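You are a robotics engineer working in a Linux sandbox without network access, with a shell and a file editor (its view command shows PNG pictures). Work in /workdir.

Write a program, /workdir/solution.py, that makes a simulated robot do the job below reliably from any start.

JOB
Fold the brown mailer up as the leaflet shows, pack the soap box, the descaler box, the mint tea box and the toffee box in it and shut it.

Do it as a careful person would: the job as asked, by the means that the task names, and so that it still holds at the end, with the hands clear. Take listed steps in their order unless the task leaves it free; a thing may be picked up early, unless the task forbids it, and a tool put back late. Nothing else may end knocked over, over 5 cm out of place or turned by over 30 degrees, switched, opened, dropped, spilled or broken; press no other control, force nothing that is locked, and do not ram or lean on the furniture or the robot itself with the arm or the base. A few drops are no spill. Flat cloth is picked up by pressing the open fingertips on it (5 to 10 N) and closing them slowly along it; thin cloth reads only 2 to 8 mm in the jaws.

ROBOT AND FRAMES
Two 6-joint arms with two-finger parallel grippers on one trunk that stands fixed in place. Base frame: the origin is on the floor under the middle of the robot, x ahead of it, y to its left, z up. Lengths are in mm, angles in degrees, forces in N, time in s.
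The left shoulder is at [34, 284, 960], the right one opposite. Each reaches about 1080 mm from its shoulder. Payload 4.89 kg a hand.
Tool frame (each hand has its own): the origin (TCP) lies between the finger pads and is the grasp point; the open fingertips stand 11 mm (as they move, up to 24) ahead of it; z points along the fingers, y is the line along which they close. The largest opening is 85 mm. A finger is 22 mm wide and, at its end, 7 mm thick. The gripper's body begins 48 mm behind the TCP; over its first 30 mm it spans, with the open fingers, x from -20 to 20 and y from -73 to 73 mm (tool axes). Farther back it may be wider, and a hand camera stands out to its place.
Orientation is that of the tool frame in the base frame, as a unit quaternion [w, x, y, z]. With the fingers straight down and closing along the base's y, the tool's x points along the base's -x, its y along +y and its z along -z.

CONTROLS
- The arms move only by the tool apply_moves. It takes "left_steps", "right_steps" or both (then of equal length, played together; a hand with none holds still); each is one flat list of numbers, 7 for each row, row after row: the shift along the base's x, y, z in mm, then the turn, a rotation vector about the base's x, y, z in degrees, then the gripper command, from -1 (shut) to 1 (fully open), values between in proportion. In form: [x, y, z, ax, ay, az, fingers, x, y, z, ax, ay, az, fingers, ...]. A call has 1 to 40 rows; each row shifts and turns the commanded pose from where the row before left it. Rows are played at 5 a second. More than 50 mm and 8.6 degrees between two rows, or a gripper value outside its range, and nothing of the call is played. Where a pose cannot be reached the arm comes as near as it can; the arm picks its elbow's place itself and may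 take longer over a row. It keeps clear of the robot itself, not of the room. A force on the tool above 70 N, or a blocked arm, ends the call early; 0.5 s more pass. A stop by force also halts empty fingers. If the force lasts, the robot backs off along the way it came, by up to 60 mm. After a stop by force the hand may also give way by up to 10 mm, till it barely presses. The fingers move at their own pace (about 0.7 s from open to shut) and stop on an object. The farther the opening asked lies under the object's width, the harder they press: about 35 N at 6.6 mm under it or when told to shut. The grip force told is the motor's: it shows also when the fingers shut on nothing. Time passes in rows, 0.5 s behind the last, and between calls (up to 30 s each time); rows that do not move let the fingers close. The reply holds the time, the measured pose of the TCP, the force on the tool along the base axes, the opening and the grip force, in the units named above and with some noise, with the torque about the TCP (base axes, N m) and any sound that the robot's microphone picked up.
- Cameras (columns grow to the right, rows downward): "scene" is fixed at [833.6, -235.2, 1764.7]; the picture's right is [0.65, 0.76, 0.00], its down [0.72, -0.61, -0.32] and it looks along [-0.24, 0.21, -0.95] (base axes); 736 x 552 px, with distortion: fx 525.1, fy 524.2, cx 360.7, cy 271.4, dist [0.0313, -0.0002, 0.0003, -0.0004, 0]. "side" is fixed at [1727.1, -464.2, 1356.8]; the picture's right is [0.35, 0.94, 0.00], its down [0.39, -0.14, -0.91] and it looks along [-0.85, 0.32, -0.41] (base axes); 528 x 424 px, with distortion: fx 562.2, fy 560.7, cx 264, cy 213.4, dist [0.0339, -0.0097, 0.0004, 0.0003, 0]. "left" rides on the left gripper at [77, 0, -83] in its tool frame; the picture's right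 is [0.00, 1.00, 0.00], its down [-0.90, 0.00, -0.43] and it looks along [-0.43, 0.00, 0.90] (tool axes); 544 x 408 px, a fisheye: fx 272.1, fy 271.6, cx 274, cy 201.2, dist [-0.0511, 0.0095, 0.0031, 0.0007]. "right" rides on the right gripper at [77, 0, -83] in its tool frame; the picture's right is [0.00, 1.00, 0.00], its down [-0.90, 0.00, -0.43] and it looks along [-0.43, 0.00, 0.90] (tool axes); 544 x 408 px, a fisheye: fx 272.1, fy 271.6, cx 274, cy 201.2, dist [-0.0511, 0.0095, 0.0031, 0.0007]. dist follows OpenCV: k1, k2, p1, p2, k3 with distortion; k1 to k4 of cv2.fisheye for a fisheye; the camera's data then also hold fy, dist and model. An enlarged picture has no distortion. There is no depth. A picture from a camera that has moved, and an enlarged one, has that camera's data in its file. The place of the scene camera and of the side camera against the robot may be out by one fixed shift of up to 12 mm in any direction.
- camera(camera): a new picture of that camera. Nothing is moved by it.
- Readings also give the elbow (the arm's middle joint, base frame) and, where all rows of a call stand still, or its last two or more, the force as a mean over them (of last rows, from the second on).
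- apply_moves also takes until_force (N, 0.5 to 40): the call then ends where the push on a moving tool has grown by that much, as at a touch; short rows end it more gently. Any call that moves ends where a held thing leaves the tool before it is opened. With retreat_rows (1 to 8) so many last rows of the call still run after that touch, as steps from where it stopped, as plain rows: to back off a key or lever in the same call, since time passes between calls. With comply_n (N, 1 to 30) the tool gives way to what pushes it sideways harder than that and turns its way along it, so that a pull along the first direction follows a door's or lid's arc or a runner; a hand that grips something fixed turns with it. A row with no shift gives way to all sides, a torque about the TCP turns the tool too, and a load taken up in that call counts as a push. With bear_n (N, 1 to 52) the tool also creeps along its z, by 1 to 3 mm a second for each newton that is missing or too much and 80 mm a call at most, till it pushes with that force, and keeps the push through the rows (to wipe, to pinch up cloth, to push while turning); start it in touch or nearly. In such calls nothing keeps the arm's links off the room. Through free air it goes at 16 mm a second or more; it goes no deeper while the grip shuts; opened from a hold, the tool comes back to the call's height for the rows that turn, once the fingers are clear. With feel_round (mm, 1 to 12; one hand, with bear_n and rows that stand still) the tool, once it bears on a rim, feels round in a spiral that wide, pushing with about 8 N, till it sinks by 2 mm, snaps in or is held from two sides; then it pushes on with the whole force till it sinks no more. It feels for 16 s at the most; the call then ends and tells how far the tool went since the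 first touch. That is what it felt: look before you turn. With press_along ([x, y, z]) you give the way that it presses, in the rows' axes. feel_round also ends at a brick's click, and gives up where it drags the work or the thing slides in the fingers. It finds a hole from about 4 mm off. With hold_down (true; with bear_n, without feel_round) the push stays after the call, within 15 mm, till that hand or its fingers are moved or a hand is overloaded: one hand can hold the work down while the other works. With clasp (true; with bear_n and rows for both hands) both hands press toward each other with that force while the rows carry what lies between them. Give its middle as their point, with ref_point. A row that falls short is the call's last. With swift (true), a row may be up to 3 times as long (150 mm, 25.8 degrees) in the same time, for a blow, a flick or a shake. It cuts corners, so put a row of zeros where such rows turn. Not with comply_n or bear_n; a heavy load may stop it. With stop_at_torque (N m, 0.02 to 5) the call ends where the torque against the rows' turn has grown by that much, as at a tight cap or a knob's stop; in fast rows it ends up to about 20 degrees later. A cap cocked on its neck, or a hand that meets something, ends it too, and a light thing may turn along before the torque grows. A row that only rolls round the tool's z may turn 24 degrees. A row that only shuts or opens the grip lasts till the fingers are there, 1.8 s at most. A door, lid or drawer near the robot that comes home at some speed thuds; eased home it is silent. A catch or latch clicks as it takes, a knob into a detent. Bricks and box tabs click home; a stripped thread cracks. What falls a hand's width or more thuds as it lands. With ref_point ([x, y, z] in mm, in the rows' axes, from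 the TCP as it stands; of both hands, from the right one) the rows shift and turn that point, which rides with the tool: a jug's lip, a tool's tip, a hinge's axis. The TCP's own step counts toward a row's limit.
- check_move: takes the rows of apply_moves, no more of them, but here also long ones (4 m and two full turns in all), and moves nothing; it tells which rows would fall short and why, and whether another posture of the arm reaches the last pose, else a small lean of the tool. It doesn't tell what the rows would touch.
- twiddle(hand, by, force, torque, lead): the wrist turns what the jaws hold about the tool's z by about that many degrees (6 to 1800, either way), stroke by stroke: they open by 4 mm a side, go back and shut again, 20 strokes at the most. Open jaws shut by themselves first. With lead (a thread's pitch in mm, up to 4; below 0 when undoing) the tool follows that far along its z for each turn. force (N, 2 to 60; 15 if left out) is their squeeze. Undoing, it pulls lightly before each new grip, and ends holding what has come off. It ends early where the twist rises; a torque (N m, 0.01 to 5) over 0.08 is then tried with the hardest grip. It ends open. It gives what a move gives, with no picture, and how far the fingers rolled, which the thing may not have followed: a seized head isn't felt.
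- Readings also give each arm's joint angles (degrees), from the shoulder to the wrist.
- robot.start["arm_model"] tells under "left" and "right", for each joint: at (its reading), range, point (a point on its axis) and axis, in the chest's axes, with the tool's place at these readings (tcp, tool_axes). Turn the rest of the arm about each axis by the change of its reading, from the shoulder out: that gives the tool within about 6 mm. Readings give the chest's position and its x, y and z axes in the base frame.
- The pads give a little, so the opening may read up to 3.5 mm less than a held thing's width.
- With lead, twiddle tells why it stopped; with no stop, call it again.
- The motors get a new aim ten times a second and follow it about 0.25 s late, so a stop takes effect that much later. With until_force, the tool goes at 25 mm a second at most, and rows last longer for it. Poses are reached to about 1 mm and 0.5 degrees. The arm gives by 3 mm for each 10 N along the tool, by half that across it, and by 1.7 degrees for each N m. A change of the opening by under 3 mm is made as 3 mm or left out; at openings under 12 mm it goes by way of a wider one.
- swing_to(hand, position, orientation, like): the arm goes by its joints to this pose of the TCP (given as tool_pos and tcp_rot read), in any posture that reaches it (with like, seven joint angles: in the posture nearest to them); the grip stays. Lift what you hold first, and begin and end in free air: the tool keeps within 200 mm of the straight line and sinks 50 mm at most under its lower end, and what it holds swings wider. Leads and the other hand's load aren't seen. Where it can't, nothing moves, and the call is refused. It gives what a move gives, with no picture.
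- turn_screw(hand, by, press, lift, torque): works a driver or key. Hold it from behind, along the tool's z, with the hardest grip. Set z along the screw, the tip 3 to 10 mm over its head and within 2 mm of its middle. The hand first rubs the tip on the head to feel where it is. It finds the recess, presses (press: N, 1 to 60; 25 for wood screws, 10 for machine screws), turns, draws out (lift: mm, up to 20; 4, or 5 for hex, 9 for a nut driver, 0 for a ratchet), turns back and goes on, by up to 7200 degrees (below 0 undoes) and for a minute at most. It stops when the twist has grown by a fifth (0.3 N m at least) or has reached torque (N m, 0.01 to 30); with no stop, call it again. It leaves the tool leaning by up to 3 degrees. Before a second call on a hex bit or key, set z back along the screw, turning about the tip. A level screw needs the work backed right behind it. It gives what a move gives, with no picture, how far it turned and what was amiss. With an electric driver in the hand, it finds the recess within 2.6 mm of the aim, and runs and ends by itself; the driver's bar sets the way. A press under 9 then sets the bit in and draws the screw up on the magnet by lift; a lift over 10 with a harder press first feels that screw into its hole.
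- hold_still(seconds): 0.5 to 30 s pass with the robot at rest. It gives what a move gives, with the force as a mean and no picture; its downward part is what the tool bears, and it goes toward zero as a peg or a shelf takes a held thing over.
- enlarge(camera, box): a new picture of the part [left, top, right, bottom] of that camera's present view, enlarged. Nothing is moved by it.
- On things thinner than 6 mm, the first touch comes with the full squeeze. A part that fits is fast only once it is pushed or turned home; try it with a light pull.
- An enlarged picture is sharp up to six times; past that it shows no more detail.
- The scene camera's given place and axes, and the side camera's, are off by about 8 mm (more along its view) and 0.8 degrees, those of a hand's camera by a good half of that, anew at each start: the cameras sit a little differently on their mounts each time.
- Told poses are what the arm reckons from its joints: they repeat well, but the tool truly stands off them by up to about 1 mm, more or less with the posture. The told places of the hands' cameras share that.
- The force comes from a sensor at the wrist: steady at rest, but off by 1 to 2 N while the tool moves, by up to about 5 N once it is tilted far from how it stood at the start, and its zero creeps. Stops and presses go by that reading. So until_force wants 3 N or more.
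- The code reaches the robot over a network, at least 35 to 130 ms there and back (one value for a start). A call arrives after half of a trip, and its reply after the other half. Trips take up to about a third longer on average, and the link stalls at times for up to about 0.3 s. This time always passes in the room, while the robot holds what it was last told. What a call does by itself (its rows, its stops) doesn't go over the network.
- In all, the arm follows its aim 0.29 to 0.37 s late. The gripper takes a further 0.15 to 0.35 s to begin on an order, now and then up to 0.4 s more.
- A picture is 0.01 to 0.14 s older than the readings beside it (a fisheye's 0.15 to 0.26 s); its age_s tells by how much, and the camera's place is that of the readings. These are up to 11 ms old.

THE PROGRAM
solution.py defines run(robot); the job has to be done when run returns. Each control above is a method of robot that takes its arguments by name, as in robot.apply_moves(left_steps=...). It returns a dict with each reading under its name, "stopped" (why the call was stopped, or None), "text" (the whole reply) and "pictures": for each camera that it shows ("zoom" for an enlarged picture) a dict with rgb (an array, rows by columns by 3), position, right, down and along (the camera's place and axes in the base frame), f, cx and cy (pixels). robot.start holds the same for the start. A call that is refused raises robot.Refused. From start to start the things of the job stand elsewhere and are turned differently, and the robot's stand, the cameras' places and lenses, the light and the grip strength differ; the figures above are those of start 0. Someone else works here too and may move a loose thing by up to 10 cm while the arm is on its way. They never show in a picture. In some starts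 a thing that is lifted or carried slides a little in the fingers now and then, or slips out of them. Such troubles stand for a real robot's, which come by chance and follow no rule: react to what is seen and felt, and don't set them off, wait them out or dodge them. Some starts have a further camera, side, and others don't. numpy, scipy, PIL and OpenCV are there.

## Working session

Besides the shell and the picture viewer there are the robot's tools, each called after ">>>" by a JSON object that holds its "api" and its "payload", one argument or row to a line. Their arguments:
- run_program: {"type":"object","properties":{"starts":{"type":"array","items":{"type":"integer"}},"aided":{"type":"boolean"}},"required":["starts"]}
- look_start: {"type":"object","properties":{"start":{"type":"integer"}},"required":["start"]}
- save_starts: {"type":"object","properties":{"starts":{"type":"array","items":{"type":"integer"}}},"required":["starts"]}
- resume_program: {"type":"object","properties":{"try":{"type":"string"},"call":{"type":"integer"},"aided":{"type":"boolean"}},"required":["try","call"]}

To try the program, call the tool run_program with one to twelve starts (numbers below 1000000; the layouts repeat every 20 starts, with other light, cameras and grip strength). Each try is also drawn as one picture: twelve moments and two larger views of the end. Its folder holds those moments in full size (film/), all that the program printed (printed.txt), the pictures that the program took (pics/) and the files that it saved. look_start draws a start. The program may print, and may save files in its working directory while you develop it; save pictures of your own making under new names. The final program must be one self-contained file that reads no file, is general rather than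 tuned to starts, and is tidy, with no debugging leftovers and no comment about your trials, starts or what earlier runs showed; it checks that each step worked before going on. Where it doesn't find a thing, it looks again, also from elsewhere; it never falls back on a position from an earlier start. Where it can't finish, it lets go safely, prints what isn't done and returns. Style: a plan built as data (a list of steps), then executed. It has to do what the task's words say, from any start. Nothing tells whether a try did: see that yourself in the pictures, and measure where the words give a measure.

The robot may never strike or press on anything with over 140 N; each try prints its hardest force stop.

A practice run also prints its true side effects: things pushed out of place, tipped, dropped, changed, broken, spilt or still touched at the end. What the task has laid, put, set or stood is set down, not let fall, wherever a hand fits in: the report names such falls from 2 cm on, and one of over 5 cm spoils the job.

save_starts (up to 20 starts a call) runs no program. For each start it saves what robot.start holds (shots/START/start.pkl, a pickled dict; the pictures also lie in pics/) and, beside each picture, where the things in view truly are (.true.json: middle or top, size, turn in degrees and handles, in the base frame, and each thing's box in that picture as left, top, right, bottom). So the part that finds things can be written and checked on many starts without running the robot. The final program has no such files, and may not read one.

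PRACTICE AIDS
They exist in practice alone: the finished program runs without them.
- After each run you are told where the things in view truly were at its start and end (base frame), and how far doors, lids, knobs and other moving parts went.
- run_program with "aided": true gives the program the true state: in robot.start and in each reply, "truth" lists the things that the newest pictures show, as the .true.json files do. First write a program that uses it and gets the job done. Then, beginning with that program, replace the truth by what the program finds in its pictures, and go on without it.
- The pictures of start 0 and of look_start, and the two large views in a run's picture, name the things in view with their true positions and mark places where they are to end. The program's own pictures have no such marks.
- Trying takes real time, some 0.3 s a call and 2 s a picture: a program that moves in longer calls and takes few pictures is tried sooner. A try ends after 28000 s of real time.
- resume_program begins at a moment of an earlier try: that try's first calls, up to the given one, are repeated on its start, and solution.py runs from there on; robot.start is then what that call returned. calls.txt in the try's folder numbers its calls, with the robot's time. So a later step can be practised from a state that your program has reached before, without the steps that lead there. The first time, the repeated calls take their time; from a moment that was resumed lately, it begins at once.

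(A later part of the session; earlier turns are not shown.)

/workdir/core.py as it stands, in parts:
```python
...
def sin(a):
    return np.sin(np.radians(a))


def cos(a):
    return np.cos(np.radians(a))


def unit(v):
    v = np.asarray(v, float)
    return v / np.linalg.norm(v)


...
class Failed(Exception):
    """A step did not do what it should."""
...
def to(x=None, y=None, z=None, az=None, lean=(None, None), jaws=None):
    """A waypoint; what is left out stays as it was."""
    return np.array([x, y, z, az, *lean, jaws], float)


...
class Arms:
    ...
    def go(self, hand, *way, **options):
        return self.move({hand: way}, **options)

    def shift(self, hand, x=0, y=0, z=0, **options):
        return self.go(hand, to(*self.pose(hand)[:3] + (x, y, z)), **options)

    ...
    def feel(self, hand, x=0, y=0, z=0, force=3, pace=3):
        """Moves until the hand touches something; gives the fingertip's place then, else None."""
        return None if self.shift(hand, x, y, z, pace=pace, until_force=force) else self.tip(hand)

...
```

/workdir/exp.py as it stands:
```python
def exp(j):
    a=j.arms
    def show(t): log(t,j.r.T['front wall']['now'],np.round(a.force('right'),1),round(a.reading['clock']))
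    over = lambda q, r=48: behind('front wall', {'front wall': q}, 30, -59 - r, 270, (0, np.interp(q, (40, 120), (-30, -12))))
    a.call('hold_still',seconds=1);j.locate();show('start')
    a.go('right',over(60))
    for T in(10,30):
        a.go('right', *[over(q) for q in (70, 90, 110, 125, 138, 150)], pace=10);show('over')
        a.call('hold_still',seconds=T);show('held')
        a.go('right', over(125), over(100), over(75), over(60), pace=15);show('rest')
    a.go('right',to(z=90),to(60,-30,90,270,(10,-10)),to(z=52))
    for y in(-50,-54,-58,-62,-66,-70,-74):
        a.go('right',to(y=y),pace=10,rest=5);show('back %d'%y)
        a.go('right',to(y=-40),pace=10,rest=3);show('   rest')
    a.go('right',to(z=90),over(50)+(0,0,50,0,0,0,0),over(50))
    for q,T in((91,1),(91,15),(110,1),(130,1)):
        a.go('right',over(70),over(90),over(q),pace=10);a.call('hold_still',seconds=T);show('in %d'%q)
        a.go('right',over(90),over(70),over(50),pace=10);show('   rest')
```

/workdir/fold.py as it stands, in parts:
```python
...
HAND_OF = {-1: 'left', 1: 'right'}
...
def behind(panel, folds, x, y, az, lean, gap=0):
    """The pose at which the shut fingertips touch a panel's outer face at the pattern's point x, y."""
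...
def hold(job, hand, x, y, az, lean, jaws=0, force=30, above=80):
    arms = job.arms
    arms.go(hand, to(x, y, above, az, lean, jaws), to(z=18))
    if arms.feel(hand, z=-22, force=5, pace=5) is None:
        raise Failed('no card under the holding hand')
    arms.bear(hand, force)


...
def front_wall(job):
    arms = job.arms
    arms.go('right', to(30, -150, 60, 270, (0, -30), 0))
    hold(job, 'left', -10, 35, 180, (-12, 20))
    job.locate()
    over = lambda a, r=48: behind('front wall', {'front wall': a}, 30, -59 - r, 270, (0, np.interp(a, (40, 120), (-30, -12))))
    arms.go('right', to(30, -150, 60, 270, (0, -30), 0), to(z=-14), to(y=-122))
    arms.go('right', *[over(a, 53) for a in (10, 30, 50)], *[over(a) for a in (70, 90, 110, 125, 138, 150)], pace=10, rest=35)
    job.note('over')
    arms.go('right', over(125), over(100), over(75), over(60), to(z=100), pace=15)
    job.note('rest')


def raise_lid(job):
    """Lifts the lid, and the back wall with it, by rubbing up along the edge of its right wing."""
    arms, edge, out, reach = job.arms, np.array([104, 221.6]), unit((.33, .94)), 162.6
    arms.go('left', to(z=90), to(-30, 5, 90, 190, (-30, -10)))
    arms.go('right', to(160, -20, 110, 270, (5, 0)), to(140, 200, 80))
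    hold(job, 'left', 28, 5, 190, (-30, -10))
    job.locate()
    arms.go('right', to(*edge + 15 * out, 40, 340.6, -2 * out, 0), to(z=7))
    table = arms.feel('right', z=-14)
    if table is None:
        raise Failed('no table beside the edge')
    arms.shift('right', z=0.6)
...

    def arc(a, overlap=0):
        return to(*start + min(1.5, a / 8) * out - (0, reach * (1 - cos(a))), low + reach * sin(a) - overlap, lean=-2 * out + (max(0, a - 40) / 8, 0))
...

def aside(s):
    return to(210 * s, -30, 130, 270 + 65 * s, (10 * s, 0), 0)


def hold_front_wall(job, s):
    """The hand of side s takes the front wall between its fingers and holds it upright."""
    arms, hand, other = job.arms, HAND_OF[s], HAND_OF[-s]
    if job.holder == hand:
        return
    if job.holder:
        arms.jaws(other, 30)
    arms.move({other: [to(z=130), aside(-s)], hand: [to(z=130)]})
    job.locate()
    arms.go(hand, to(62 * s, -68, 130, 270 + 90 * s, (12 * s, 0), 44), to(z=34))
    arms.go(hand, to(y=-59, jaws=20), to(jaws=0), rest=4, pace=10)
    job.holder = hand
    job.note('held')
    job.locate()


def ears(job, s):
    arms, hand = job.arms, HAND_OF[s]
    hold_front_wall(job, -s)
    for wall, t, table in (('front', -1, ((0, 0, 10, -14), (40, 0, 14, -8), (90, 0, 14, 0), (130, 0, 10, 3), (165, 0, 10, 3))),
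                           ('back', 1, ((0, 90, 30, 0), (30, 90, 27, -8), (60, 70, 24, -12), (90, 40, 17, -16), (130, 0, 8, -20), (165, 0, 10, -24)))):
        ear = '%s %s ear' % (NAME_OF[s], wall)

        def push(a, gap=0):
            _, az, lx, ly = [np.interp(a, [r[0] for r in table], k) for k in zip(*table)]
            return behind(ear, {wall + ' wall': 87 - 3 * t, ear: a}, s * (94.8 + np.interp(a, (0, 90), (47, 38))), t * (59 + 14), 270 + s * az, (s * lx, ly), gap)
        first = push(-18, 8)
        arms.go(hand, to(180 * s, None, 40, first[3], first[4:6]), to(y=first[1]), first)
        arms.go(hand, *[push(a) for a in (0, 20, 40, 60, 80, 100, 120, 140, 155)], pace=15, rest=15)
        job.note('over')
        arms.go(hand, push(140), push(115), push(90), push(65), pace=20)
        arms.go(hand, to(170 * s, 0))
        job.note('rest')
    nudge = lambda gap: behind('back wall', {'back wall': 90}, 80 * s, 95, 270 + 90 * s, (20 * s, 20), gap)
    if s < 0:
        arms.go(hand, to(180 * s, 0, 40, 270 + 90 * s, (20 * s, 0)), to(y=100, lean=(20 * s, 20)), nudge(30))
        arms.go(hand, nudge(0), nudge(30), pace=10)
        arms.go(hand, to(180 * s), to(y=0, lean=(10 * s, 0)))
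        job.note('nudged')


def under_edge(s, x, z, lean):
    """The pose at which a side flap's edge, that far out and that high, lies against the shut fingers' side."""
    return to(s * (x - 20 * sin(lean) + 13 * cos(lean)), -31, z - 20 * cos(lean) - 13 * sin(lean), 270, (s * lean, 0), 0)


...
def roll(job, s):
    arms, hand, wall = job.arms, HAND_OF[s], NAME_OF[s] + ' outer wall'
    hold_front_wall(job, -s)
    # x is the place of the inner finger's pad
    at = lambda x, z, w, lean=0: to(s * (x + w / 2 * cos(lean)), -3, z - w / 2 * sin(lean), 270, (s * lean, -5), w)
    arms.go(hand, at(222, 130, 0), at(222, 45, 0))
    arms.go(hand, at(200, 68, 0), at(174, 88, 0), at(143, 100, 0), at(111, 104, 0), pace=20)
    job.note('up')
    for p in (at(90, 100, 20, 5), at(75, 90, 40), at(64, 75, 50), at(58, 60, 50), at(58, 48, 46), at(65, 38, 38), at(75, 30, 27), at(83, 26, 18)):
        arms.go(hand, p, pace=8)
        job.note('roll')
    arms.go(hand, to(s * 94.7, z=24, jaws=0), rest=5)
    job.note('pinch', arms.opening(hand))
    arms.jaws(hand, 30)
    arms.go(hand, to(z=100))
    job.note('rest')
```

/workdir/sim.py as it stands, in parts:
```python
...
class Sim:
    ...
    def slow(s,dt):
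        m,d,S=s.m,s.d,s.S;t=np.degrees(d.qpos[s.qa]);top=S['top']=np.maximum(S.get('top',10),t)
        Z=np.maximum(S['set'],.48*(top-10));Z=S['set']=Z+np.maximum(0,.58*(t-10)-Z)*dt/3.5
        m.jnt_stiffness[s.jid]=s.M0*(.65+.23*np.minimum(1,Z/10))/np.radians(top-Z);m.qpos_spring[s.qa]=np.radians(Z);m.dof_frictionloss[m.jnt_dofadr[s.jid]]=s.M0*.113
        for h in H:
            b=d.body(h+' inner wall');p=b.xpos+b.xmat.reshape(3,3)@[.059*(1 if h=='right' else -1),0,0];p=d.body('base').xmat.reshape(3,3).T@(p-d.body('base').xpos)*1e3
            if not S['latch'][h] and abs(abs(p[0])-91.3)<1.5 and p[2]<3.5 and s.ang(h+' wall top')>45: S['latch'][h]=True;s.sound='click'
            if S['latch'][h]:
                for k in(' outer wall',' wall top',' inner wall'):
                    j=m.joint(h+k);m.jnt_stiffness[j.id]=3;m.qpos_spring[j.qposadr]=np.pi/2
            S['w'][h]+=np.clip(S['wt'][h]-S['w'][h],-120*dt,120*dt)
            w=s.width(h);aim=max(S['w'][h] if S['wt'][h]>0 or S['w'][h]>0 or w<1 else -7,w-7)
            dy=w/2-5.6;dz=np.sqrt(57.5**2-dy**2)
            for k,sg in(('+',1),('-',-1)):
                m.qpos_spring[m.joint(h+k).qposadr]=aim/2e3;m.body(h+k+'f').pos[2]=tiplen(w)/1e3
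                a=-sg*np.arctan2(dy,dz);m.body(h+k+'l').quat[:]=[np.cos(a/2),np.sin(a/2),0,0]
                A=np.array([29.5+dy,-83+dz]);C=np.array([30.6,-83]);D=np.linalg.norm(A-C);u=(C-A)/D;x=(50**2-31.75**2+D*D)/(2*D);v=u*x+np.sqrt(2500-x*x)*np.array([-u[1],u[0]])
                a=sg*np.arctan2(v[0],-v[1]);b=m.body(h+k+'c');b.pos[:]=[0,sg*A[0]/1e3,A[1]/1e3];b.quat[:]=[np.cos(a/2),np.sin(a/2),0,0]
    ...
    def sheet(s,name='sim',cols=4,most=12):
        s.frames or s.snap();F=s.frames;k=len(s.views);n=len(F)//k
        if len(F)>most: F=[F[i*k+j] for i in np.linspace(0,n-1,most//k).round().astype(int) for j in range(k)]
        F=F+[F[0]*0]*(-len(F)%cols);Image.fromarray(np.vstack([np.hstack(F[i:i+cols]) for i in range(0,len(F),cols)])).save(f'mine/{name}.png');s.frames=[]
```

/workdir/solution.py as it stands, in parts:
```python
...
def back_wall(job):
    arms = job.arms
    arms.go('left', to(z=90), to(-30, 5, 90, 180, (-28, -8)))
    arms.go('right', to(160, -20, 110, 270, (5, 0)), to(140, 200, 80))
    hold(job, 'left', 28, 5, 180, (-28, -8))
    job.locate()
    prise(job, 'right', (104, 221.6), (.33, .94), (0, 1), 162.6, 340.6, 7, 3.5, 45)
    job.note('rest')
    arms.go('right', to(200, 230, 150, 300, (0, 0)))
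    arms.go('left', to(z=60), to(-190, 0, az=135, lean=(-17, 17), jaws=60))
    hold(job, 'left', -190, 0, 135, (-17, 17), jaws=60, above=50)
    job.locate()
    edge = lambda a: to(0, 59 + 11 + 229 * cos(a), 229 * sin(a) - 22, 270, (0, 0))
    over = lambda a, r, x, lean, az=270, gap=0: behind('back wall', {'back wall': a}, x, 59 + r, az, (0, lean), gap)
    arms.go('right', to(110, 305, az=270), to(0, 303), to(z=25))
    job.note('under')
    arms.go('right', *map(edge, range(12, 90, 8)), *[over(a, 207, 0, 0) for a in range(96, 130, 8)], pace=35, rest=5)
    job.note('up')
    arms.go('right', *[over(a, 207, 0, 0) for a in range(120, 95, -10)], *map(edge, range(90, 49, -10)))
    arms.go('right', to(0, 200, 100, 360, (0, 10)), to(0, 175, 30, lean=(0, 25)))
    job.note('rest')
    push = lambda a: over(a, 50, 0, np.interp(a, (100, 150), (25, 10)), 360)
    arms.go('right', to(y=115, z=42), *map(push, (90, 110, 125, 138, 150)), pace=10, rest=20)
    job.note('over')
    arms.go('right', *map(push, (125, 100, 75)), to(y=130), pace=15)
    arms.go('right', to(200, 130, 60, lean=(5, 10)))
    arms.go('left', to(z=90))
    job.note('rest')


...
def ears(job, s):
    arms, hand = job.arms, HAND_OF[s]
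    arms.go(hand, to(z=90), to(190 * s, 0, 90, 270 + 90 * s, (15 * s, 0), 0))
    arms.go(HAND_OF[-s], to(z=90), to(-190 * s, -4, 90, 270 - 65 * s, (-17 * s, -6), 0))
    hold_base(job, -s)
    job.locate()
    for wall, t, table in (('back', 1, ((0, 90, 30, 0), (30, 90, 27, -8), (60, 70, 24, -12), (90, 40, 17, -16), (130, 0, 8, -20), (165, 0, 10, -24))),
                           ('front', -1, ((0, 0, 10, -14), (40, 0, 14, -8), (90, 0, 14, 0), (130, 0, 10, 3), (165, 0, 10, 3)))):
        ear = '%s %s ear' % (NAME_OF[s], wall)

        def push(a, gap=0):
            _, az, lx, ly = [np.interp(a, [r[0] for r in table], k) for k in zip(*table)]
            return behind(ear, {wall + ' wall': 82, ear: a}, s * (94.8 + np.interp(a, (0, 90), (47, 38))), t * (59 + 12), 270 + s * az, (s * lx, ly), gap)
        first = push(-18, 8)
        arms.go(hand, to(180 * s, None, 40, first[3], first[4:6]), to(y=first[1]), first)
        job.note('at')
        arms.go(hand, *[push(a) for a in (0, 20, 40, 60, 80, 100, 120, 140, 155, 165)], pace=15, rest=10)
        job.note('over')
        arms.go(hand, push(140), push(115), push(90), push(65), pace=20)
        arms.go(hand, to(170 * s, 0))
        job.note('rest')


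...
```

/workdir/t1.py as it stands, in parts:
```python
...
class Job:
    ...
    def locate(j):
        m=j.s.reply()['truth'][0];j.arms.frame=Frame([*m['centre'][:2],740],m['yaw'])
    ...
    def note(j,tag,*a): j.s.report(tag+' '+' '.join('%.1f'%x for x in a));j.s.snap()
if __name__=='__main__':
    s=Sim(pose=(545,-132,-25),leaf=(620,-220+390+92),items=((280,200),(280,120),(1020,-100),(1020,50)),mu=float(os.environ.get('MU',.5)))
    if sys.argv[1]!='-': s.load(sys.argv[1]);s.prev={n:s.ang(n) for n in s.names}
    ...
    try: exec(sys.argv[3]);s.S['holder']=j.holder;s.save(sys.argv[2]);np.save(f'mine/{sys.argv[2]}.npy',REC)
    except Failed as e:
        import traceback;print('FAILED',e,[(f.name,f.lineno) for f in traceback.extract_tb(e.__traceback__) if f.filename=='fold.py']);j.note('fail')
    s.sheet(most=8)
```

```bash
cd /workdir && python - <<'E'
s=open('fold.py').read()
a=s.index("    def arc(a, overlap=0):");b=s.index("def aside(")
s=s[:a]+'''    arms.go('right', *[to(*start + min(1.5, a / 8) * out - (0, reach * (1 - cos(a))), low + reach * sin(a))
                       for a in range(3, 50, 3)], pace=10, rest=5)
    job.note('prised')
    arms.go('right', to(y=start[1] + 10))
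    job.note('rest')


def back_wall(job):
    arms, x = job.arms, -40
    arms.go('right', to(200, 230, 150, 300, (0, 0)))
    arms.go('left', to(z=90), to(-185, 0, az=150, lean=(-20, 11.5), jaws=85))
    hold(job, 'left', -185, 0, 150, (-20, 11.5), jaws=85, force=40, above=50)
    job.locate()

    def edge(a):
        lean, overlap = np.interp(a, (5, 20, 60, 90), (0, 25, 25, 5)), np.interp(a, (5, 25, 40, 80), (17, 8, 8, 24))
        return to(x, 59 + 229 * cos(a) - overlap * sin(lean) + 11 * cos(lean),
                  229 * sin(a) - overlap * cos(lean) - 11 * sin(lean), 270, (0, lean))
    top = lambda a: behind('back wall', {'back wall': a}, x, 266, 270, (0, 5))
    push = lambda a: behind('back wall', {'back wall': a}, x, 109, 360, (0, np.interp(a, (100, 150), (25, 10))))
    arms.go('right', to(110, 312, az=270), to(x), to(z=4))
    arms.go('right', *map(edge, range(5, 30, 3)), pace=15)
    job.note('under')
    arms.go('right', *map(edge, range(34, 91, 7)), *map(top, (98, 106, 114)), pace=35)
    job.note('up')
    arms.go('right', top(100), *map(edge, range(90, 49, -10)))
    arms.go('right', to(x, 230, 100, 360, (0, 15)), to(x, 185, 30, lean=(0, 25)))
    job.note('rest')
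    arms.go('right', to(y=115, z=42), *map(push, (90, 110, 125, 138, 147, 154)), pace=10, rest=35)
    job.note('over')
    arms.go('right', *map(push, (138, 125, 100, 75)), to(y=130), pace=15)
    arms.go('right', to(200, 130, 60, lean=(5, 10)))
    arms.go('left', to(z=90))
    job.note('rest')


'''+s[b:]
s=s.replace("190, (-30, -10)","180, (-28, -8)")
a=s.index("    for wall, t, table in (('front'");b=s.index("        ear = '%s %s ear'")
s=s[:a]+'''    for wall, t, table in (('back', 1, ((0, 90, 30, 0), (30, 90, 27, -8), (60, 70, 24, -12), (90, 40, 17, -16), (130, 0, 8, -20), (165, 0, 10, -24))),
                           ('front', -1, ((0, 0, 10, -14), (40, 0, 14, -8), (90, 0, 14, -3), (130, 0, 10, 3), (165, 0, 10, 3)))):
'''+s[b:]
a=s.index("    nudge = lambda gap");b=s.index("def under_edge(")
s=s[:a]+'''

def straighten(job, s):
    """Sets the back wall upright again by a light push on the top of the standing lid."""
    arms, hand = job.arms, HAND_OF[s]
    arms.go(hand, to(z=130), to(200 * s, 0, 205, 270, (0, 0), 0), to(y=190), to(55 * s))
    arms.go(hand, to(y=56), to(y=110), pace=15)
    arms.go(hand, to(200 * s), to(y=0))
    job.note('nudged')


'''+s[b:]
s=s.replace("    # x is the place of the inner","    straighten(job, s)\n    # x is the place of the inner").replace("arms.go(hand, to(170 * s, 0))","arms.go(hand, to(170 * s, 10 * t))").replace("87 - 3 * t","87 - 2 * t")
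open('fold.py','w').write(s)
E
time python t1.py z a 'raise_lid(j);back_wall(j)' && python t1.py a b 'ears(j,-1);ears(j,1)' && python t1.py b c 'outer_wall(j,1);outer_wall(j,-1)' && python t1.py c d 'roll(j,-1);roll(j,1)'
```

```text
loaded  t=43 (546 -130 -25)  | L>base:30 R>table:5 R>rlw:5 | 
prised  t=48 (546 -131 -25) bw=30 lid=25 rlw=2 | L>base:30 R>rlw:9 | 
rest  t=49 (546 -131 -25) bw=5 lid=4 | L>base:30 | 
FAILED the arm was stopped: force over 70 [('back_wall', 134)]
fail  t=61 (546 -131 -25)  | L>base:30 L>liw:40 R>leaflet:0 | arms=30 rlim=14 rleaf=19
held  t=98 (439 -214 15) fw=82 bw=104 lid=27 rlw=38 | R>rlw:13 R+link>rlw:14 R_palm2>rlw:2 R-link>rlw:1 | Rblo~lid=0 Rblo~tf=2 Rblo~rlw=6 Rlin~rlw=-1
over  t=108 (506 -176 26) fw=56 bw=94 lid=14 tf=5 lbe=45 llw=46 low=-6 lwt=2 rlw=30 | R_palm2>rlw:1 L-back>lbe:9 R-link>rlw:1 L-coupler>llw:182 L_palm>llw:158 L-link>lbe:53 L-coupler>lbe:129 R_block>tf:38 R>fw:3 R_block>rlw:24 L>low:7 | arms=-12 llim=16 Rblo~lid=1 Rblo~tf=-1 Lpal~llw=-1 Lcou~llw=-1 Lbod~llw=8 Rblo~rlw=-1 Rpal~rlw=9 Rlin~rlw=-1
rest  t=112 (509 -192 34) fw=67 bw=86 lbe=28 llw=24 low=0 | R>fw:0 L_palm>llw:4 L-coupler>llw:3 L-back>lbe:0 | arms=-13 llim=16 Lpal~llw=-0 Lcou~llw=-0 Lbod~llw=8
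over  t=123 (528 -189 36) bw=84 | L_palm>llw:1 | arms=-12 llim=0 lcard=26 Lpal~llw=-0 Lcou~llw=-0 Lbod~llw=7
rest  t=126 (528 -189 36) bw=78 llw=20 | L-coupler>llw:0 | arms=15 llim=3 Lpal~llw=3 Lcou~llw=-0
held  t=134 (528 -189 36) fw=90 | L>fw:71 | arms=-37 llim=3 rlim=28 lcard=23
over  t=145 (527 -189 36) bw=72 rbe=150 | L>fw:84 R+back>rbe:1 R_block>rlw:1 R>rbe:1 | arms=-11 rlim=-11 lcard=21 Rblo~rlw=-1
rest  t=149 (528 -189 36) rbe=85 | L>fw:71 R>rbe:1 R+back>rbe:0 | arms=-11 rlim=-3
over  t=159 (528 -190 36) rfe=155 | L>fw:88 R>rfe:1 R+back>rfe:2 R+link>rfe:3 | arms=-65 rlim=10
rest  t=162 (528 -189 36) rfe=88 | L>fw:75 R>rfe:1 R+back>rfe:0 | arms=-63
tilted  t=166 (526 -191 36) low=2 | L>fw:73 | arms=-86 rlim=-25 lcard=24 rtabl=-56
level  t=170 (526 -190 36) row=17 rwt=19 riw=16 | L>fw:70 R>riw:2 R+back>riw:2 | arms=-70 rlim=-9 lcard=25 rtabl=10
up  t=175 (527 -190 36) bw=71 row=67 rwt=30 riw=23 | L>fw:70 R>riw:3 R+back>riw:0 | arms=5 rtabl=-55
rest  t=177 (527 -190 36) row=25 rwt=13 riw=9 | L>fw:70 R+back>riw:3 | arms=6
held  t=186 (527 -190 36)  | R>fw:72 | arms=-54 rlim=-5
tilted  t=191 (528 -189 36)  | R>fw:70 | arms=15 llim=-5
level  t=194 (526 -190 36) low=2 lwt=34 liw=23 | R>fw:72 L-back>liw:1 L>liw:1 | llim=12
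up  t=200 (527 -190 36) low=0 lwt=16 liw=8 | R>fw:73 L>liw:1 | arms=-24 llim=-11
rest  t=202 (527 -190 36)  | R>fw:70 | arms=-24 llim=-10
nudged  t=211 (527 -190 36) bw=83 lid=15 | R>fw:70 L>tf:0 | arms=-39 llim=-10
up  t=215 (527 -190 36)  | R>fw:70 | arms=-33 llim=-11
roll  t=216 (527 -190 36)  | R>fw:70 | arms=-18 llim=-9
roll  t=217 (527 -190 36)  | R>fw:70 | arms=-14 llim=-6 Lblo~tf=2
roll  t=218 (527 -190 36)  | R>fw:70 | arms=-9 llim=-4 Lblo~tf=2
roll  t=220 (527 -190 36)  | R>fw:70 | arms=-3 llim=-3 Lblo~tf=4 Lblo~llw=9
roll  t=221 (527 -190 36)  | R>fw:70 | arms=5 llim=-2 Lblo~tf=8 Lblo~llw=7
roll  t=222 (527 -190 36)  | R>fw:70 | arms=8 llim=-3 Lblo~tf=10 Lblo~llw=8
roll  t=223 (527 -190 36)  | R>fw:70 | arms=12 llim=-3 lcard=30 Lblo~llw=7
roll  t=224 (527 -190 36)  | R>fw:70 | arms=14 llim=-4 lcard=27 Lblo~llw=6
pinch 0.0 t=226 (527 -190 36)  | R>fw:70 | arms=14 llim=-4 lcard=25 Lblo~llw=6
rest  t=228 (527 -190 36)  | R>fw:70 | arms=-16 llim=-4 lcard=25 Lblo~tf=2 Lblo~llw=6
held  t=246 (527 -190 36)  | L>fw:70 | arms=-16 llim=-4 rlim=1 lcard=20 Lblo~tf=1
nudged  t=256 (527 -190 36) bw=83 | L>fw:70 R>tf:0 | arms=-51 rlim=1 lcard=21
up  t=260 (526 -190 36) bw=70 rlw=85 row=75 rwt=20 riw=14 | L>fw:70 R+back>riw:4 | arms=0 lcard=21
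roll  t=261 (526 -190 36) lid=16 rbe=88 rlw=120 row=85 | L>fw:70 R+back>riw:5 | arms=5
roll  t=262 (526 -190 36) bw=64 lid=13 rlw=65 row=87 rwt=34 riw=24 | L>fw:71 R>riw:5 | arms=-12
roll  t=264 (526 -190 36) rbe=94 row=89 rwt=52 riw=29 | L>fw:70 R>riw:2 | arms=-27
roll  t=265 (526 -190 36) rbe=99 rwt=59 riw=43 | L>fw:70 R>riw:3 | arms=-40
roll  t=266 (526 -190 36) rbe=95 rwt=51 riw=70 | L>fw:70 R>riw:4 | arms=-47
roll  t=267 (526 -190 36) rbe=89 row=88 rwt=48 riw=90 | L>fw:70 R>riw:3 | arms=-52
roll  t=268 (527 -190 36) rwt=44 riw=109 | L>fw:70 R>riw:5 | arms=-54
roll  t=269 (527 -190 36) riw=120 | L>fw:70 R>riw:6 R>row:2 | arms=-54
pinch 7.6 t=271 (526 -190 36) rwt=51 riw=129 | L>fw:70 R>row:42 R>riw:45 | arms=-54
rest  t=273 (527 -190 36) rbe=84 row=50 rwt=29 riw=72 | L>fw:73 R>riw:5 | arms=-54
real	0m4.872s
user	0m5.005s
sys	0m0.040s
```

```bash
cd /workdir && python - <<'E'
s=open('t1.py').read()
s=s.replace(";j.note('fail')",";j.note('fail');s.sheet(most=8);sys.exit(1)").replace("pose=(545,-132,-25)","pose=(520,-150,-55)")
open('t1.py','w').write(s)
s=open('fold.py').read()
s=s.replace("to(30, -150, 60,","to(55, -150, 60,").replace("{'front wall': a}, 30,","{'front wall': a}, 55,").replace("hold(job, 'left', -10, 35,","hold(job, 'left', 10, 35,")
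open('fold.py','w').write(s)
E
python t1.py - z 'front_wall(j)' && python t1.py z a 'raise_lid(j);back_wall(j)' && python t1.py a b 'ears(j,-1);ears(j,1)' && python t1.py b c 'outer_wall(j,1);outer_wall(j,-1)'
```

```text
over  t=22 (521 -149 -54) fw=144 lfe=-13 rfe=-13 | L>base:30 R>fw:14 | 
rest  t=25 (521 -149 -54) fw=85 lfe=-2 rfe=-2 | L>base:30 R>fw:4 | 
loaded  t=42 (522 -149 -54)  | L>base:30 R>table:5 R>rlw:5 | 
prised  t=47 (521 -149 -55) bw=30 lid=26 | L>base:30 R>rlw:9 | 
rest  t=48 (521 -149 -55) bw=5 lid=5 | L>base:30 | 
under  t=63 (521 -149 -55) bw=18 lid=15 | L>base:30 L>liw:40 R>tf:0 | rlim=-17 lleaf=-10 rcard=25 Rcou~tf=9 Rlin~tf=4
up  t=66 (521 -150 -55) bw=74 lid=53 tf=4 | R>tf:1 L>liw:40 | rlim=-3 lleaf=-10
FAILED the arm was stopped: force over 70 [('back_wall', 140)]
fail  t=71 (512 -153 -56) bw=0 lid=37 tf=34 | L>liw:41 R>tf:1 R+coupler>tf:33 R+link>tf:29 R+back>tf:44 | rlim=30 lleaf=-10 Rcou~tf=-1 Rlin~tf=-1
```

```bash
cd /workdir && python - <<'E'
s=open('sim.py').read()
s=s.replace("S.get('top',10)","S.get('top',13)").replace(".48*(top-10)",".49*(top-13)").replace(".58*(t-10)",".59*(t-13)").replace("(.65+.23*np.minimum(1,Z/10))","(.85+.03*np.minimum(1,Z/10))")
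open('sim.py','w').write(s)
E
python t1.py - z 'front_wall(j)' >/dev/null && python t1.py z a 'raise_lid(j);back_wall(j)' && python t1.py a b 'ears(j,-1);ears(j,1)' && python t1.py b c 'outer_wall(j,1);outer_wall(j,-1)'
```

```text
loaded  t=42 (522 -149 -54)  | L>base:30 R>table:5 R>rlw:5 | 
prised  t=47 (521 -149 -55) bw=30 lid=25 | L>base:30 R>rlw:9 | 
rest  t=48 (521 -149 -55) bw=2 lid=2 | L>base:30 | 
under  t=63 (520 -150 -55) bw=19 lid=14 lwt=-2 liw=2 | L>base:30 L>liw:40 R>tf:5 | rlim=-17 lleaf=-10 rcard=23
up  t=66 (520 -150 -55) bw=74 lid=52 tf=4 | L>liw:40 R>tf:1 | rlim=-3 lleaf=-10
FAILED the arm was stopped: force over 70 [('back_wall', 140)]
fail  t=71 (510 -154 -57) bw=0 lid=37 tf=33 | R>tf:1 L>liw:41 R+link>tf:38 R+back>tf:38 R+coupler>tf:33 | rlim=30 lleaf=-10 Rcou~tf=0 Rlin~tf=-1
```

```bash
cd /workdir && python - <<'E'
s=open('fold.py').read()
s=s.replace("np.interp(a, (5, 25, 40, 80), (17, 8, 8, 24))","np.interp(a, (5, 25, 70, 90), (17, 10, 7, 20))").replace("(0, 25, 25, 5))","(0, 20, 20, 8))")
open('fold.py','w').write(s)
E
python t1.py z a 'raise_lid(j);back_wall(j)' && python t1.py a b 'ears(j,-1);ears(j,1)' && python t1.py b c 'outer_wall(j,1);outer_wall(j,-1)'
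```

```text
loaded  t=42 (522 -149 -54)  | L>base:30 R>table:5 R>rlw:5 | 
prised  t=47 (521 -149 -55) bw=30 lid=25 | L>base:30 R>rlw:9 | 
rest  t=48 (521 -149 -55) bw=2 lid=2 | L>base:30 | 
under  t=63 (520 -150 -55) bw=19 lid=14 lwt=-2 liw=2 | L>base:30 L>liw:40 R>tf:5 | rlim=7 lleaf=-10
up  t=66 (520 -150 -55) bw=77 lid=49 tf=4 | R>tf:1 L>liw:40 | rlim=21 lleaf=-10
FAILED the arm was stopped: force over 70 [('back_wall', 140)]
fail  t=71 (510 -154 -57) bw=0 lid=36 tf=35 | R>tf:1 L>liw:44 R+back>tf:45 R+link>tf:34 R+coupler>tf:37 | lleaf=-10 Rcou~tf=-1 Rlin~tf=-1
```

```bash
cd /workdir && python t1.py z a '
w=s.watch
def watch():
    w()
    if s.d.time>59.5 and s.rown%2==0 and s.d.time<67:
        b=s.d.body("tuck flap");e=j.arms.frame.into(1e3*(b.xpos+b.xmat.reshape(3,3)@[-.04,.055,-.0015]));p=j.arms.frame.into(1e3*s.d.body("right+f").xpos)
        print("%.1f"%s.d.time,np.round([s.ang("back wall"),s.ang("lid"),s.ang("tuck flap")]),np.round(s.force("right")@j.arms.frame.axes,2),np.round(e-p,1))
s.watch=watch
raise_lid(j);back_wall(j)' | grep '\['
```

```text
60.2 [ 3.  2. -0.] [0. 0. 0.] [ -0.2 -11.5  15.5]
60.6 [ 5.  7. -0.] [1.26 3.27 0.49] [-0.  -8.8 16.9]
61.0 [11.  8.  0.] [ 0.07  0.15 -0.24] [ 0.3 -6.6 17.6]
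61.4 [15. 11.  1.] [ 0.    0.14 -0.3 ] [ 0.3 -6.1 15.5]
61.8 [18. 14.  1.] [ 0.01  0.18 -0.39] [ 0.3 -6.6 13.9]
62.7 [21. 16.  2.] [ 0.04  0.24 -0.52] [ 0.4 -6.8 13.3]
63.1 [30. 21.  3.] [0. 0. 0.] [ 0.5 -7.5 11.3]
63.5 [43. 23.  3.] [ 0.05  0.4  -0.84] [ 0.5 -7.9 10.5]
63.9 [53. 28.  4.] [-0.26  0.97  0.78] [  0.4 -10.1  10.3]
64.3 [55. 46.  4.] [-0.31  0.73  0.54] [  0.2 -13.    9.6]
64.7 [68. 49.  4.] [-0.2   0.79 -0.18] [  0.1 -15.1   8. ]
65.2 [77. 49.  4.] [-0.16  0.59  0.19] [ -0.  -15.9   7. ]
66.0 [66. 46.  4.] [-0.    0.26  0.72] [ -0.  -15.3   9.9]
66.4 [57. 33.  3.] [ 0.01  0.33 -0.29] [  0.1 -11.5  13. ]
66.8 [42. 27.  2.] [0.05 0.14 0.03] [ 0.3 -8.4  9.2]
FAILED the arm was stopped: force over 70 [('back_wall', 140)]
```

```bash
cd /workdir && python - <<'E'
s=open('fold.py').read()
a=s.index("    def edge(a):\n        lean, overlap");b=s.index("    arms.go('right', to(x, 230, 100, 360")
s=s[:a]+'''    def edge(a, overlap):
        lean = np.interp(a, (5, 20, 60, 90), (0, 20, 20, 8))
        return to(x, 59 + 229 * cos(a) - overlap * sin(lean) + 11 * cos(lean),
                  229 * sin(a) - overlap * cos(lean) - 11 * sin(lean), 270, (0, lean))
    push = lambda a: behind('back wall', {'back wall': a}, x, 109, 360, (0, np.interp(a, (100, 150), (25, 10))))
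    arms.go('right', to(110, 312, az=270), to(x), to(z=4))
    arms.go('right', *map(edge, np.linspace(5, 48, 12), np.linspace(17, 7, 12)), pace=20, rest=5)
    job.note('under')
    arms.go('right', edge(35, 7) + (0, 10, 0, 0, 0, 0, 0), edge(15, 34) + (0, 15, 0, 0, 0, 0, 0))
    job.note('rest')
    arms.go('right', *map(edge, np.linspace(15, 112, 14), np.linspace(34, 12, 14)), pace=35)
    job.note('up')
    arms.go('right', *[edge(a, 12) for a in range(100, 49, -10)])
'''+s[b:]
open('fold.py','w').write(s)
E
python t1.py z a 'raise_lid(j);back_wall(j)' && python t1.py a b 'ears(j,-1);ears(j,1)' && python t1.py b c 'outer_wall(j,1);outer_wall(j,-1)'
```

```text
loaded  t=42 (522 -149 -54)  | L>base:30 R>table:5 R>rlw:5 | 
prised  t=47 (521 -149 -55) bw=30 lid=25 | L>base:30 R>rlw:9 | 
rest  t=48 (521 -149 -55) bw=2 lid=2 | L>base:30 | 
under  t=64 (520 -150 -55) bw=31 lid=22 tf=3 lwt=-2 liw=2 | L>base:30 L>liw:40 R>tf:5 | rlim=8 lleaf=-10
rest  t=66 (520 -150 -55) bw=3 lid=2 tf=1 | R>tf:0 L>liw:40 | rlim=12 lleaf=-10
up  t=69 (520 -150 -55)  | L>liw:40 | rlim=19 lleaf=-10
rest  t=75 (520 -150 -55)  | L>liw:40 | lleaf=-10
over  t=88 (520 -150 -55)  | L>liw:40 | lleaf=-10
rest  t=94 (521 -150 -55)  | L>liw:40 | lleaf=-10
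held  t=101 (520 -149 -55) bw=5 | R>fw:109 | 
over  t=111 (520 -149 -55) fw=84 | R>fw:111 L>base:2 | lleaf=-36
rest  t=116 (520 -149 -55) low=-1 | R>fw:70 L>liw:3 | 
over  t=126 (520 -150 -54) lfe=157 low=1 | R>fw:114 L>lfe:2 L>low:5 L-coupler>lfe:2 L-link>lfe:1 L-back>lfe:0 L>base:6 | 
rest  t=129 (521 -150 -55) lfe=77 | R>fw:98 L-link>lfe:1 L-coupler>lfe:15 L-back>lfe:10 L>low:0 L>liw:0 | 
held  t=138 (521 -151 -55)  | L>fw:91 | 
over  t=148 (520 -151 -55) fw=84 | L>fw:114 R>base:10 | 
rest  t=152 (521 -151 -55) row=-2 | R>base:5 L>fw:102 R>riw:4 | 
over  t=163 (522 -122 -37) bw=9 rfe=2 row=1 | L>fw:117 R+link>rfe:1 R>row:6 L+link>fw:36 L-link>fw:27 R+coupler>fw:15 R+link>fw:0 | 
rest  t=166 (523 -132 -42) fw=82 | L+link>fw:36 L>fw:93 L-link>fw:26 R+coupler>fw:17 R+link>fw:7 R+link>rfe:5 R>row:9 R+back>row:7 R>riw:4 | 
tilted  t=170 (518 -152 -56) fw=80 row=0 | L>fw:108 R>riw:5 L+link>lfe:0 | 
level  t=173 (521 -153 -56) fw=81 | L+link>lfe:0 L>fw:0 | 
up  t=178 (521 -153 -56)  | L>fw:0 | 
rest  t=181 (521 -153 -56)  | L>fw:0 | 
held  t=190 (520 -153 -56)  | R>fw:99 | 
tilted  t=194 (522 -155 -56) bw=6 rbe=3 rwt=3 riw=2 | R>fw:100 | 
level  t=198 (520 -153 -56) fw=78 bw=9 low=21 lwt=9 liw=8 rwt=1 | R>fw:116 L-back>liw:2 | 
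up  t=203 (520 -154 -56) lfe=107 low=94 lwt=1 liw=-3 | R>fw:97 L-link>liw:2 L-back>liw:5 R>base:14 L-coupler>liw:2 | 
rest  t=205 (520 -154 -56) lfe=90 low=37 liw=-1 | R>fw:70 L-link>liw:0 R>base:1 L-coupler>liw:0 | 
```

```bash
cd /workdir && sed -i 's/edge(15, 34) + (0, 15/edge(10, 30) + (0, 15/; s/np.linspace(15, 112, 14), np.linspace(34, 12, 14)/np.linspace(10, 115, 15), np.linspace(30, 12, 15)/' fold.py && python t1.py z a 'raise_lid(j);back_wall(j);assert s.ang("back wall")>70' && python t1.py a b 'ears(j,-1);ears(j,1)' && python t1.py b c 'outer_wall(j,1);outer_wall(j,-1)'
```

```text
loaded  t=42 (522 -149 -54)  | L>base:30 R>table:5 R>rlw:5 | 
prised  t=47 (521 -149 -55) bw=30 lid=25 | L>base:30 R>rlw:9 | 
rest  t=48 (521 -149 -55) bw=2 lid=2 | L>base:30 | 
under  t=64 (520 -150 -55) bw=31 lid=22 tf=3 lwt=-2 liw=2 | L>base:30 L>liw:40 R>tf:5 | rlim=8 lleaf=-10
rest  t=66 (520 -150 -55) bw=3 lid=2 tf=1 | R>tf:0 L>liw:40 | rlim=12 lleaf=-10
up  t=70 (516 -152 -56) bw=97 lid=23 tf=12 | R>tf:20 L>liw:40 | rlim=19 lleaf=-10
FAILED the arm was stopped: force over 70 [('back_wall', 141)]
fail  t=75 (503 -157 -58) bw=0 lid=32 tf=38 | R>tf:1 L>liw:43 R+coupler>tf:33 R+link>tf:33 R+back>tf:51 | lleaf=-10 Rcou~tf=-1 Rlin~tf=-0
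```

```bash
cd /workdir && python - <<'E'
s=open('fold.py').read()
a=s.index("def raise_lid(");b=s.index("def aside(")
s=s[:a]+'''WING_EDGE, WING_OUT = np.array([104, 221.6]), unit((.33, .94))


def lid_arc(start, a, overlap):
    """The fingers follow the front edge of the right wing as lid and back wall rise."""
    reach = WING_EDGE[1] - 59
    return to(start[0], start[1] - reach * (1 - cos(a)), reach * sin(a) - overlap, 250.6,
              -2 * WING_OUT + (max(0, a - 50) / 6, max(0, a - 80) / 4), 0)


def raise_lid(job):
    """Lifts the lid, and the back wall with it, by rubbing up along the edge of its right wing."""
    arms, out = job.arms, WING_OUT
    arms.go('left', to(z=90), to(-30, 5, 90, 180, (-28, -8)))
    arms.go('right', to(160, -20, 110, 270, (5, 0)), to(140, 200, 80))
    hold(job, 'left', 28, 5, 180, (-28, -8))
    job.locate()
    ready = lid_arc(WING_EDGE + 20 * out, 0, -8)
    arms.go('right', ready + (0, 0, 30, 0, 0, 0, 0), ready)
    for attempt in range(4):
        table = arms.feel('right', z=-15)
        if table is None:
            raise Failed('no table beside the edge')
        arms.shift('right', z=0.6)
        touch = arms.feel('right', *-16 * out, pace=2.5)
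        if touch is None:
            raise Failed('no edge')
        low, start = table[2] - 1.2, touch[:2] - 3.5 * out
        arms.go('right', to(z=low), to(*start), pace=2)
        job.note('loaded', table[2], (touch[:2] - WING_EDGE) @ out - 11)
        arms.go('right', *[lid_arc(start + min(1.5, a / 8) * out, a, -low) for a in range(3, 46, 3)], pace=10, rest=5)
        job.note('prised')
        arms.go('right', to(*ready[:2]), ready)
        again = arms.feel('right', *start - ready[:2] - 8 * out, pace=2.5)
        job.note('again')
        if again is not None:
            break
    else:
        raise Failed('the lid does not come off the table')
    arms.go('right', *[lid_arc(touch[:2] + out, a, 7) for a in range(5, 81, 5)], rest=10)
    job.note('up')
    arms.go('right', to(y=250))
    job.note('rest')


def back_wall(job):
    arms, x = job.arms, -40
    arms.go('left', to(z=60), to(-185, 0, az=150, lean=(-15, 0), jaws=85))
    hold(job, 'left', -185, 0, 180, (-15, 0), jaws=85, force=40, above=50)
    job.locate()
    start = WING_EDGE + 11 * WING_OUT
    push = lambda a: behind('back wall', {'back wall': a}, x, 109, 360, (0, np.interp(a, (100, 150), (25, 10))))
    arms.go('right', to(z=25), *[lid_arc(start, a, 36 - a / 6) for a in range(22, 125, 6)], pace=30)
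    job.note('up')
    arms.go('right', to(y=200), to(60, 240, 100), to(x, 230, 80, 360, (0, 15)), to(x, 180, 30, lean=(0, 25)))
    job.note('rest')
    arms.go('right', to(y=115, z=42), *map(push, (90, 110, 125, 138, 147, 154)), pace=10, rest=35)
    job.note('over')
    arms.go('right', *map(push, (138, 125, 100, 75)), to(y=130), pace=15)
    arms.go('right', to(200, 130, 60, lean=(5, 10)))
    arms.go('left', to(z=90))
    job.note('rest')


'''+s[b:]
s=s.replace("az=150, lean=(-15, 0), jaws=85","az=180, lean=(-15, 0), jaws=85")
open('fold.py','w').write(s)
E
python t1.py z a 'raise_lid(j);back_wall(j);assert s.ang("back wall")>70' && python t1.py a b 'ears(j,-1);ears(j,1)' && python t1.py b c 'outer_wall(j,1);outer_wall(j,-1)'
```

```text
loaded 0.4 0.1 t=41 (521 -149 -54)  | L>base:30 R>table:6 R>rlw:8 | 
prised  t=45 (521 -149 -55) bw=31 lid=21 rlw=2 | L>base:30 R>rlw:11 | Rcou~tf=5
again  t=49 (521 -149 -55) bw=3 lid=0 | L>base:30 R>rlw:3 | 
up  t=55 (521 -149 -55)  | L>base:30 | 
rest  t=56 (521 -149 -55)  | L>base:30 | 
up  t=68 (521 -149 -55)  | L>liw:40 | lleaf=27
rest  t=74 (521 -149 -55)  | L>liw:40 | lleaf=27
over  t=86 (521 -149 -55)  | L>liw:40 | lleaf=27
rest  t=92 (521 -149 -55)  | L>liw:40 | lleaf=27Traceback (most recent call last):
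  File "/workdir/t1.py", line 25, in <module>
    try: exec(sys.argv[3]);s.S['holder']=j.holder;s.save(sys.argv[2]);np.save(f'mine/{sys.argv[2]}.npy',REC)
         ~~~~^^^^^^^^^^^^^
  File "<string>", line 1, in <module>
AssertionError
```

```bash
cd /workdir && python - <<'E'
s=open('fold.py').read()
s=s.replace("""    arms.go('right', *[lid_arc(touch[:2] + out, a, 7) for a in range(5, 81, 5)], rest=10)
""","""    arms.go('right', ready, to(z=low + 2), to(*touch[:2] + 2 * out))
    arms.go('right', to(*start + out), pace=2)
    arms.go('right', *[lid_arc(start + min(2.5, 1 + a / 12) * out, a, 7) for a in range(4, 81, 4)], rest=10)
""")
open('fold.py','w').write(s)
E
python t1.py z a 'raise_lid(j);back_wall(j);assert s.ang("back wall")>70' && python t1.py a b 'ears(j,-1);ears(j,1)' && python t1.py b c 'outer_wall(j,1);outer_wall(j,-1)'
```

```text
loaded 0.4 0.1 t=41 (521 -149 -54)  | L>base:30 R>table:6 R>rlw:8 | 
prised  t=45 (521 -149 -55) bw=31 lid=21 rlw=2 | L>base:30 R>rlw:11 | Rcou~tf=5
again  t=49 (521 -149 -55) bw=3 lid=0 | L>base:30 R>rlw:3 | 
up  t=58 (520 -149 -55) bw=70 lid=12 tf=-16 rlw=17 | L>base:30 R>rlw:7 R+coupler>tf:5 | Rcou~tf=-1
rest  t=60 (520 -149 -55) bw=18 lid=1 tf=-1 rlw=4 | L>base:30 | Rcou~tf=2
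up  t=71 (516 -152 -56) fw=81 bw=21 lwt=-2 liw=2 rlw=40 | L-back>lfe:1 L>liw:40 R+coupler>tf:6 R>rlw:10 R+back>rlw:8 | lleaf=27 Rcou~lid=9 Rlin~lid=5 Rcou~tf=-1 Rlin~tf=8 Rlin~rlw=7
rest  t=77 (516 -152 -56) bw=11 lid=0 | L>liw:40 R>lid:0 | lleaf=27
over  t=90 (516 -152 -56) bw=21 | L>liw:40 R>lid:1 | lleaf=27
rest  t=95 (517 -151 -56) rlw=28 | L>liw:40 | lleaf=27Traceback (most recent call last):
  File "/workdir/t1.py", line 25, in <module>
    try: exec(sys.argv[3]);s.S['holder']=j.holder;s.save(sys.argv[2]);np.save(f'mine/{sys.argv[2]}.npy',REC)
         ~~~~^^^^^^^^^^^^^
  File "<string>", line 1, in <module>
AssertionError
```

```bash
cd /workdir && python - <<'E'
s=open('fold.py').read()
s=s.replace("np.array([104, 221.6])","np.array([113, 218.4])").replace("(max(0, a - 50) / 6, max(0, a - 80) / 4)","(np.interp(a, (20, 55), (0, 25)), max(0, a - 80) / 4)").replace("hold(job, 'left', 28, 5,","hold(job, 'left', 36, 5,")
open('fold.py','w').write(s)
s=open('t1.py').read().replace("except Failed as e","except (Failed,AssertionError) as e");open('t1.py','w').write(s)
E
python t1.py z a 'raise_lid(j);back_wall(j);assert s.ang("back wall")>70' && python t1.py a b 'ears(j,-1);ears(j,1)' && python t1.py b c 'outer_wall(j,1);outer_wall(j,-1)'
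```

```text
loaded 0.4 0.1 t=41 (521 -149 -54)  | L>base:30 R>table:5 R>rlw:8 | 
prised  t=45 (521 -149 -55) bw=33 lid=17 rlw=7 | L>base:30 R>rlw:11 | 
again  t=49 (521 -149 -55) bw=3 lid=-2 rlw=1 | L>base:30 R>rlw:3 | 
up  t=58 (520 -149 -55) bw=70 lid=16 rlw=6 | L>base:30 R>rlw:7 | 
rest  t=60 (520 -149 -55) bw=18 lid=-1 rlw=2 | L>base:30 | 
up  t=72 (516 -152 -57) fw=81 bw=118 lid=11 lwt=-2 liw=2 rlw=4 | L>liw:40 R>rlw:9 | lleaf=27
rest  t=78 (516 -152 -57) bw=47 lid=9 rlw=1 | L>liw:40 R>rlw:1 R+coupler>tf:11 R+coupler>lid:0 | lleaf=27 Rcou~lid=0 Rcou~tf=-1 Rlin~rlw=4
over  t=90 (513 -154 -57) bw=145 lbe=-15 rbe=-15 | L>liw:40 R+coupler>lid:1 R+back>bw:2 R>bw:16 | lleaf=27 Rcou~lid=0 Rcou~tf=5
rest  t=96 (513 -154 -58) bw=85 lbe=-2 rbe=-2 | R>bw:2 L>liw:40 R+back>bw:1 | lleaf=27 Rcou~lid=2
FAILED the arm was stopped: force over 70 [('ears', 183), ('hold_front_wall', 174)]
fail  t=100 (419 -146 -69) bw=87 lid=18 rlw=29 | R>rlw:43 R_palm2>rlw:31 R+link>rlw:53 | Rblo~tf=5 Rlin~rlw=-2
```

```bash
cd /workdir && python - <<'E'
s=open('fold.py').read()
s=s.replace("""    arms.go('right', to(y=250))
""","""    arms.go('right', *[lid_arc(start + 3 * out, a, 7) for a in range(75, 20, -5)], to(y=250))
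""")
s=s.replace("""    arms.go('right', to(y=200), to(60, 240, 100), to(x, 230, 80, 360, (0, 15)), to(x, 180, 30, lean=(0, 25)))""","""    arms.go('right', *[lid_arc(start, a, 14) for a in range(118, 45, -6)], to(y=250), pace=30)
    arms.go('right', to(x, 250, 80, 360, (0, 15)), to(x, 180, 30, lean=(0, 25)))""")
s=s.replace("hand: [to(z=130)]})","hand: [to(z=130), aside(s)]})").replace("to(z=25), *[lid_arc(start, a, 36 - a / 6) for a in range(22, 125, 6)]","to(z=20), *[lid_arc(start, a, 33 - a / 7) for a in range(19, 125, 6)]")
open('fold.py','w').write(s)
E
python t1.py z a 'raise_lid(j);back_wall(j);assert s.ang("back wall")>70' | tail -6 && python t1.py a b 'ears(j,-1);ears(j,1)' && python t1.py b c 'outer_wall(j,1);outer_wall(j,-1)'
```

```text
up  t=58 (520 -149 -55) bw=70 lid=16 rlw=6 | L>base:30 R>rlw:7 | 
rest  t=61 (520 -149 -55) bw=27 lid=2 rlw=2 | L>base:30 R>rlw:1 | Rcou~tf=6
up  t=72 (516 -152 -56) bw=115 lid=11 tf=17 lwt=-2 liw=2 rlw=5 | L>liw:40 R+coupler>tf:15 R>rlw:1 | lleaf=27 Rcou~lid=3 Rlin~lid=9 Rcou~tf=-1 Rcou~rlw=7 Rlin~rlw=2
rest  t=81 (516 -152 -56) bw=51 lid=3 rlw=2 | L>liw:40 R>rlw:1 R+coupler>lid:0 | lleaf=27 Rcou~lid=1 Rcou~tf=1
over  t=93 (513 -154 -57) bw=145 lbe=-15 rbe=-15 | R+coupler>lid:1 L>liw:40 R+back>bw:2 R>bw:16 | lleaf=27 Rcou~lid=1 Rcou~tf=5
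rest  t=99 (513 -154 -57) bw=84 lbe=-2 rbe=-2 | R>bw:2 L>liw:40 | lleaf=27 Rcou~lid=1
held  t=105 (513 -154 -57) fw=90 bw=82 | R>fw:70 | 
over  t=116 (513 -155 -57) bw=74 lbe=151 | R>fw:81 L-back>lbe:1 L>lbe:1 | lleaf=-39 Lblo~llw=2
rest  t=120 (513 -155 -57) lbe=86 | R>fw:70 L>lbe:1 L-back>lbe:0 | 
over  t=130 (513 -155 -57) lfe=155 | R>fw:80 L>lfe:1 L-back>lfe:2 L-link>lfe:2 | 
rest  t=133 (513 -155 -57) lfe=88 | R>fw:70 L>lfe:1 L-back>lfe:0 | 
held  t=142 (513 -155 -57)  | L>fw:70 | 
over  t=152 (513 -154 -57) bw=72 rbe=150 | L>fw:79 R_block>rlw:4 R+back>rbe:1 R>rbe:2 | Rblo~rlw=-1
rest  t=156 (513 -154 -57) rbe=85 | L>fw:70 R>rbe:1 R+back>rbe:0 | 
over  t=167 (512 -155 -57) rfe=155 | L>fw:81 R>rfe:1 R+back>rfe:2 R+link>rfe:3 | 
rest  t=170 (513 -154 -57) rfe=88 | L>fw:70 R>rfe:1 R+back>rfe:0 | 
tilted  t=173 (512 -153 -57) low=6 | L>fw:70 | 
level  t=177 (512 -154 -57) low=1 row=30 rwt=10 riw=9 | L>fw:74 R+back>riw:2 | 
up  t=182 (512 -154 -57) rfe=89 rbe=89 row=87 | L>fw:70 R+back>riw:1 | 
rest  t=184 (512 -154 -57) rfe=88 rbe=85 row=45 rwt=2 riw=2 | L>fw:70 R+back>riw:0 | 
held  t=193 (512 -154 -57)  | R>fw:71 | 
tilted  t=197 (513 -155 -57)  | R>fw:70 | 
level  t=201 (513 -154 -57) low=30 lwt=10 liw=9 | R>fw:74 L-back>liw:2 | 
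up  t=206 (513 -154 -57) lfe=89 lbe=89 low=87 | R>fw:70 L-back>liw:1 | 
rest  t=208 (513 -154 -57) lfe=88 lbe=86 low=45 lwt=2 liw=2 | R>fw:70 L-back>liw:0 | 
```

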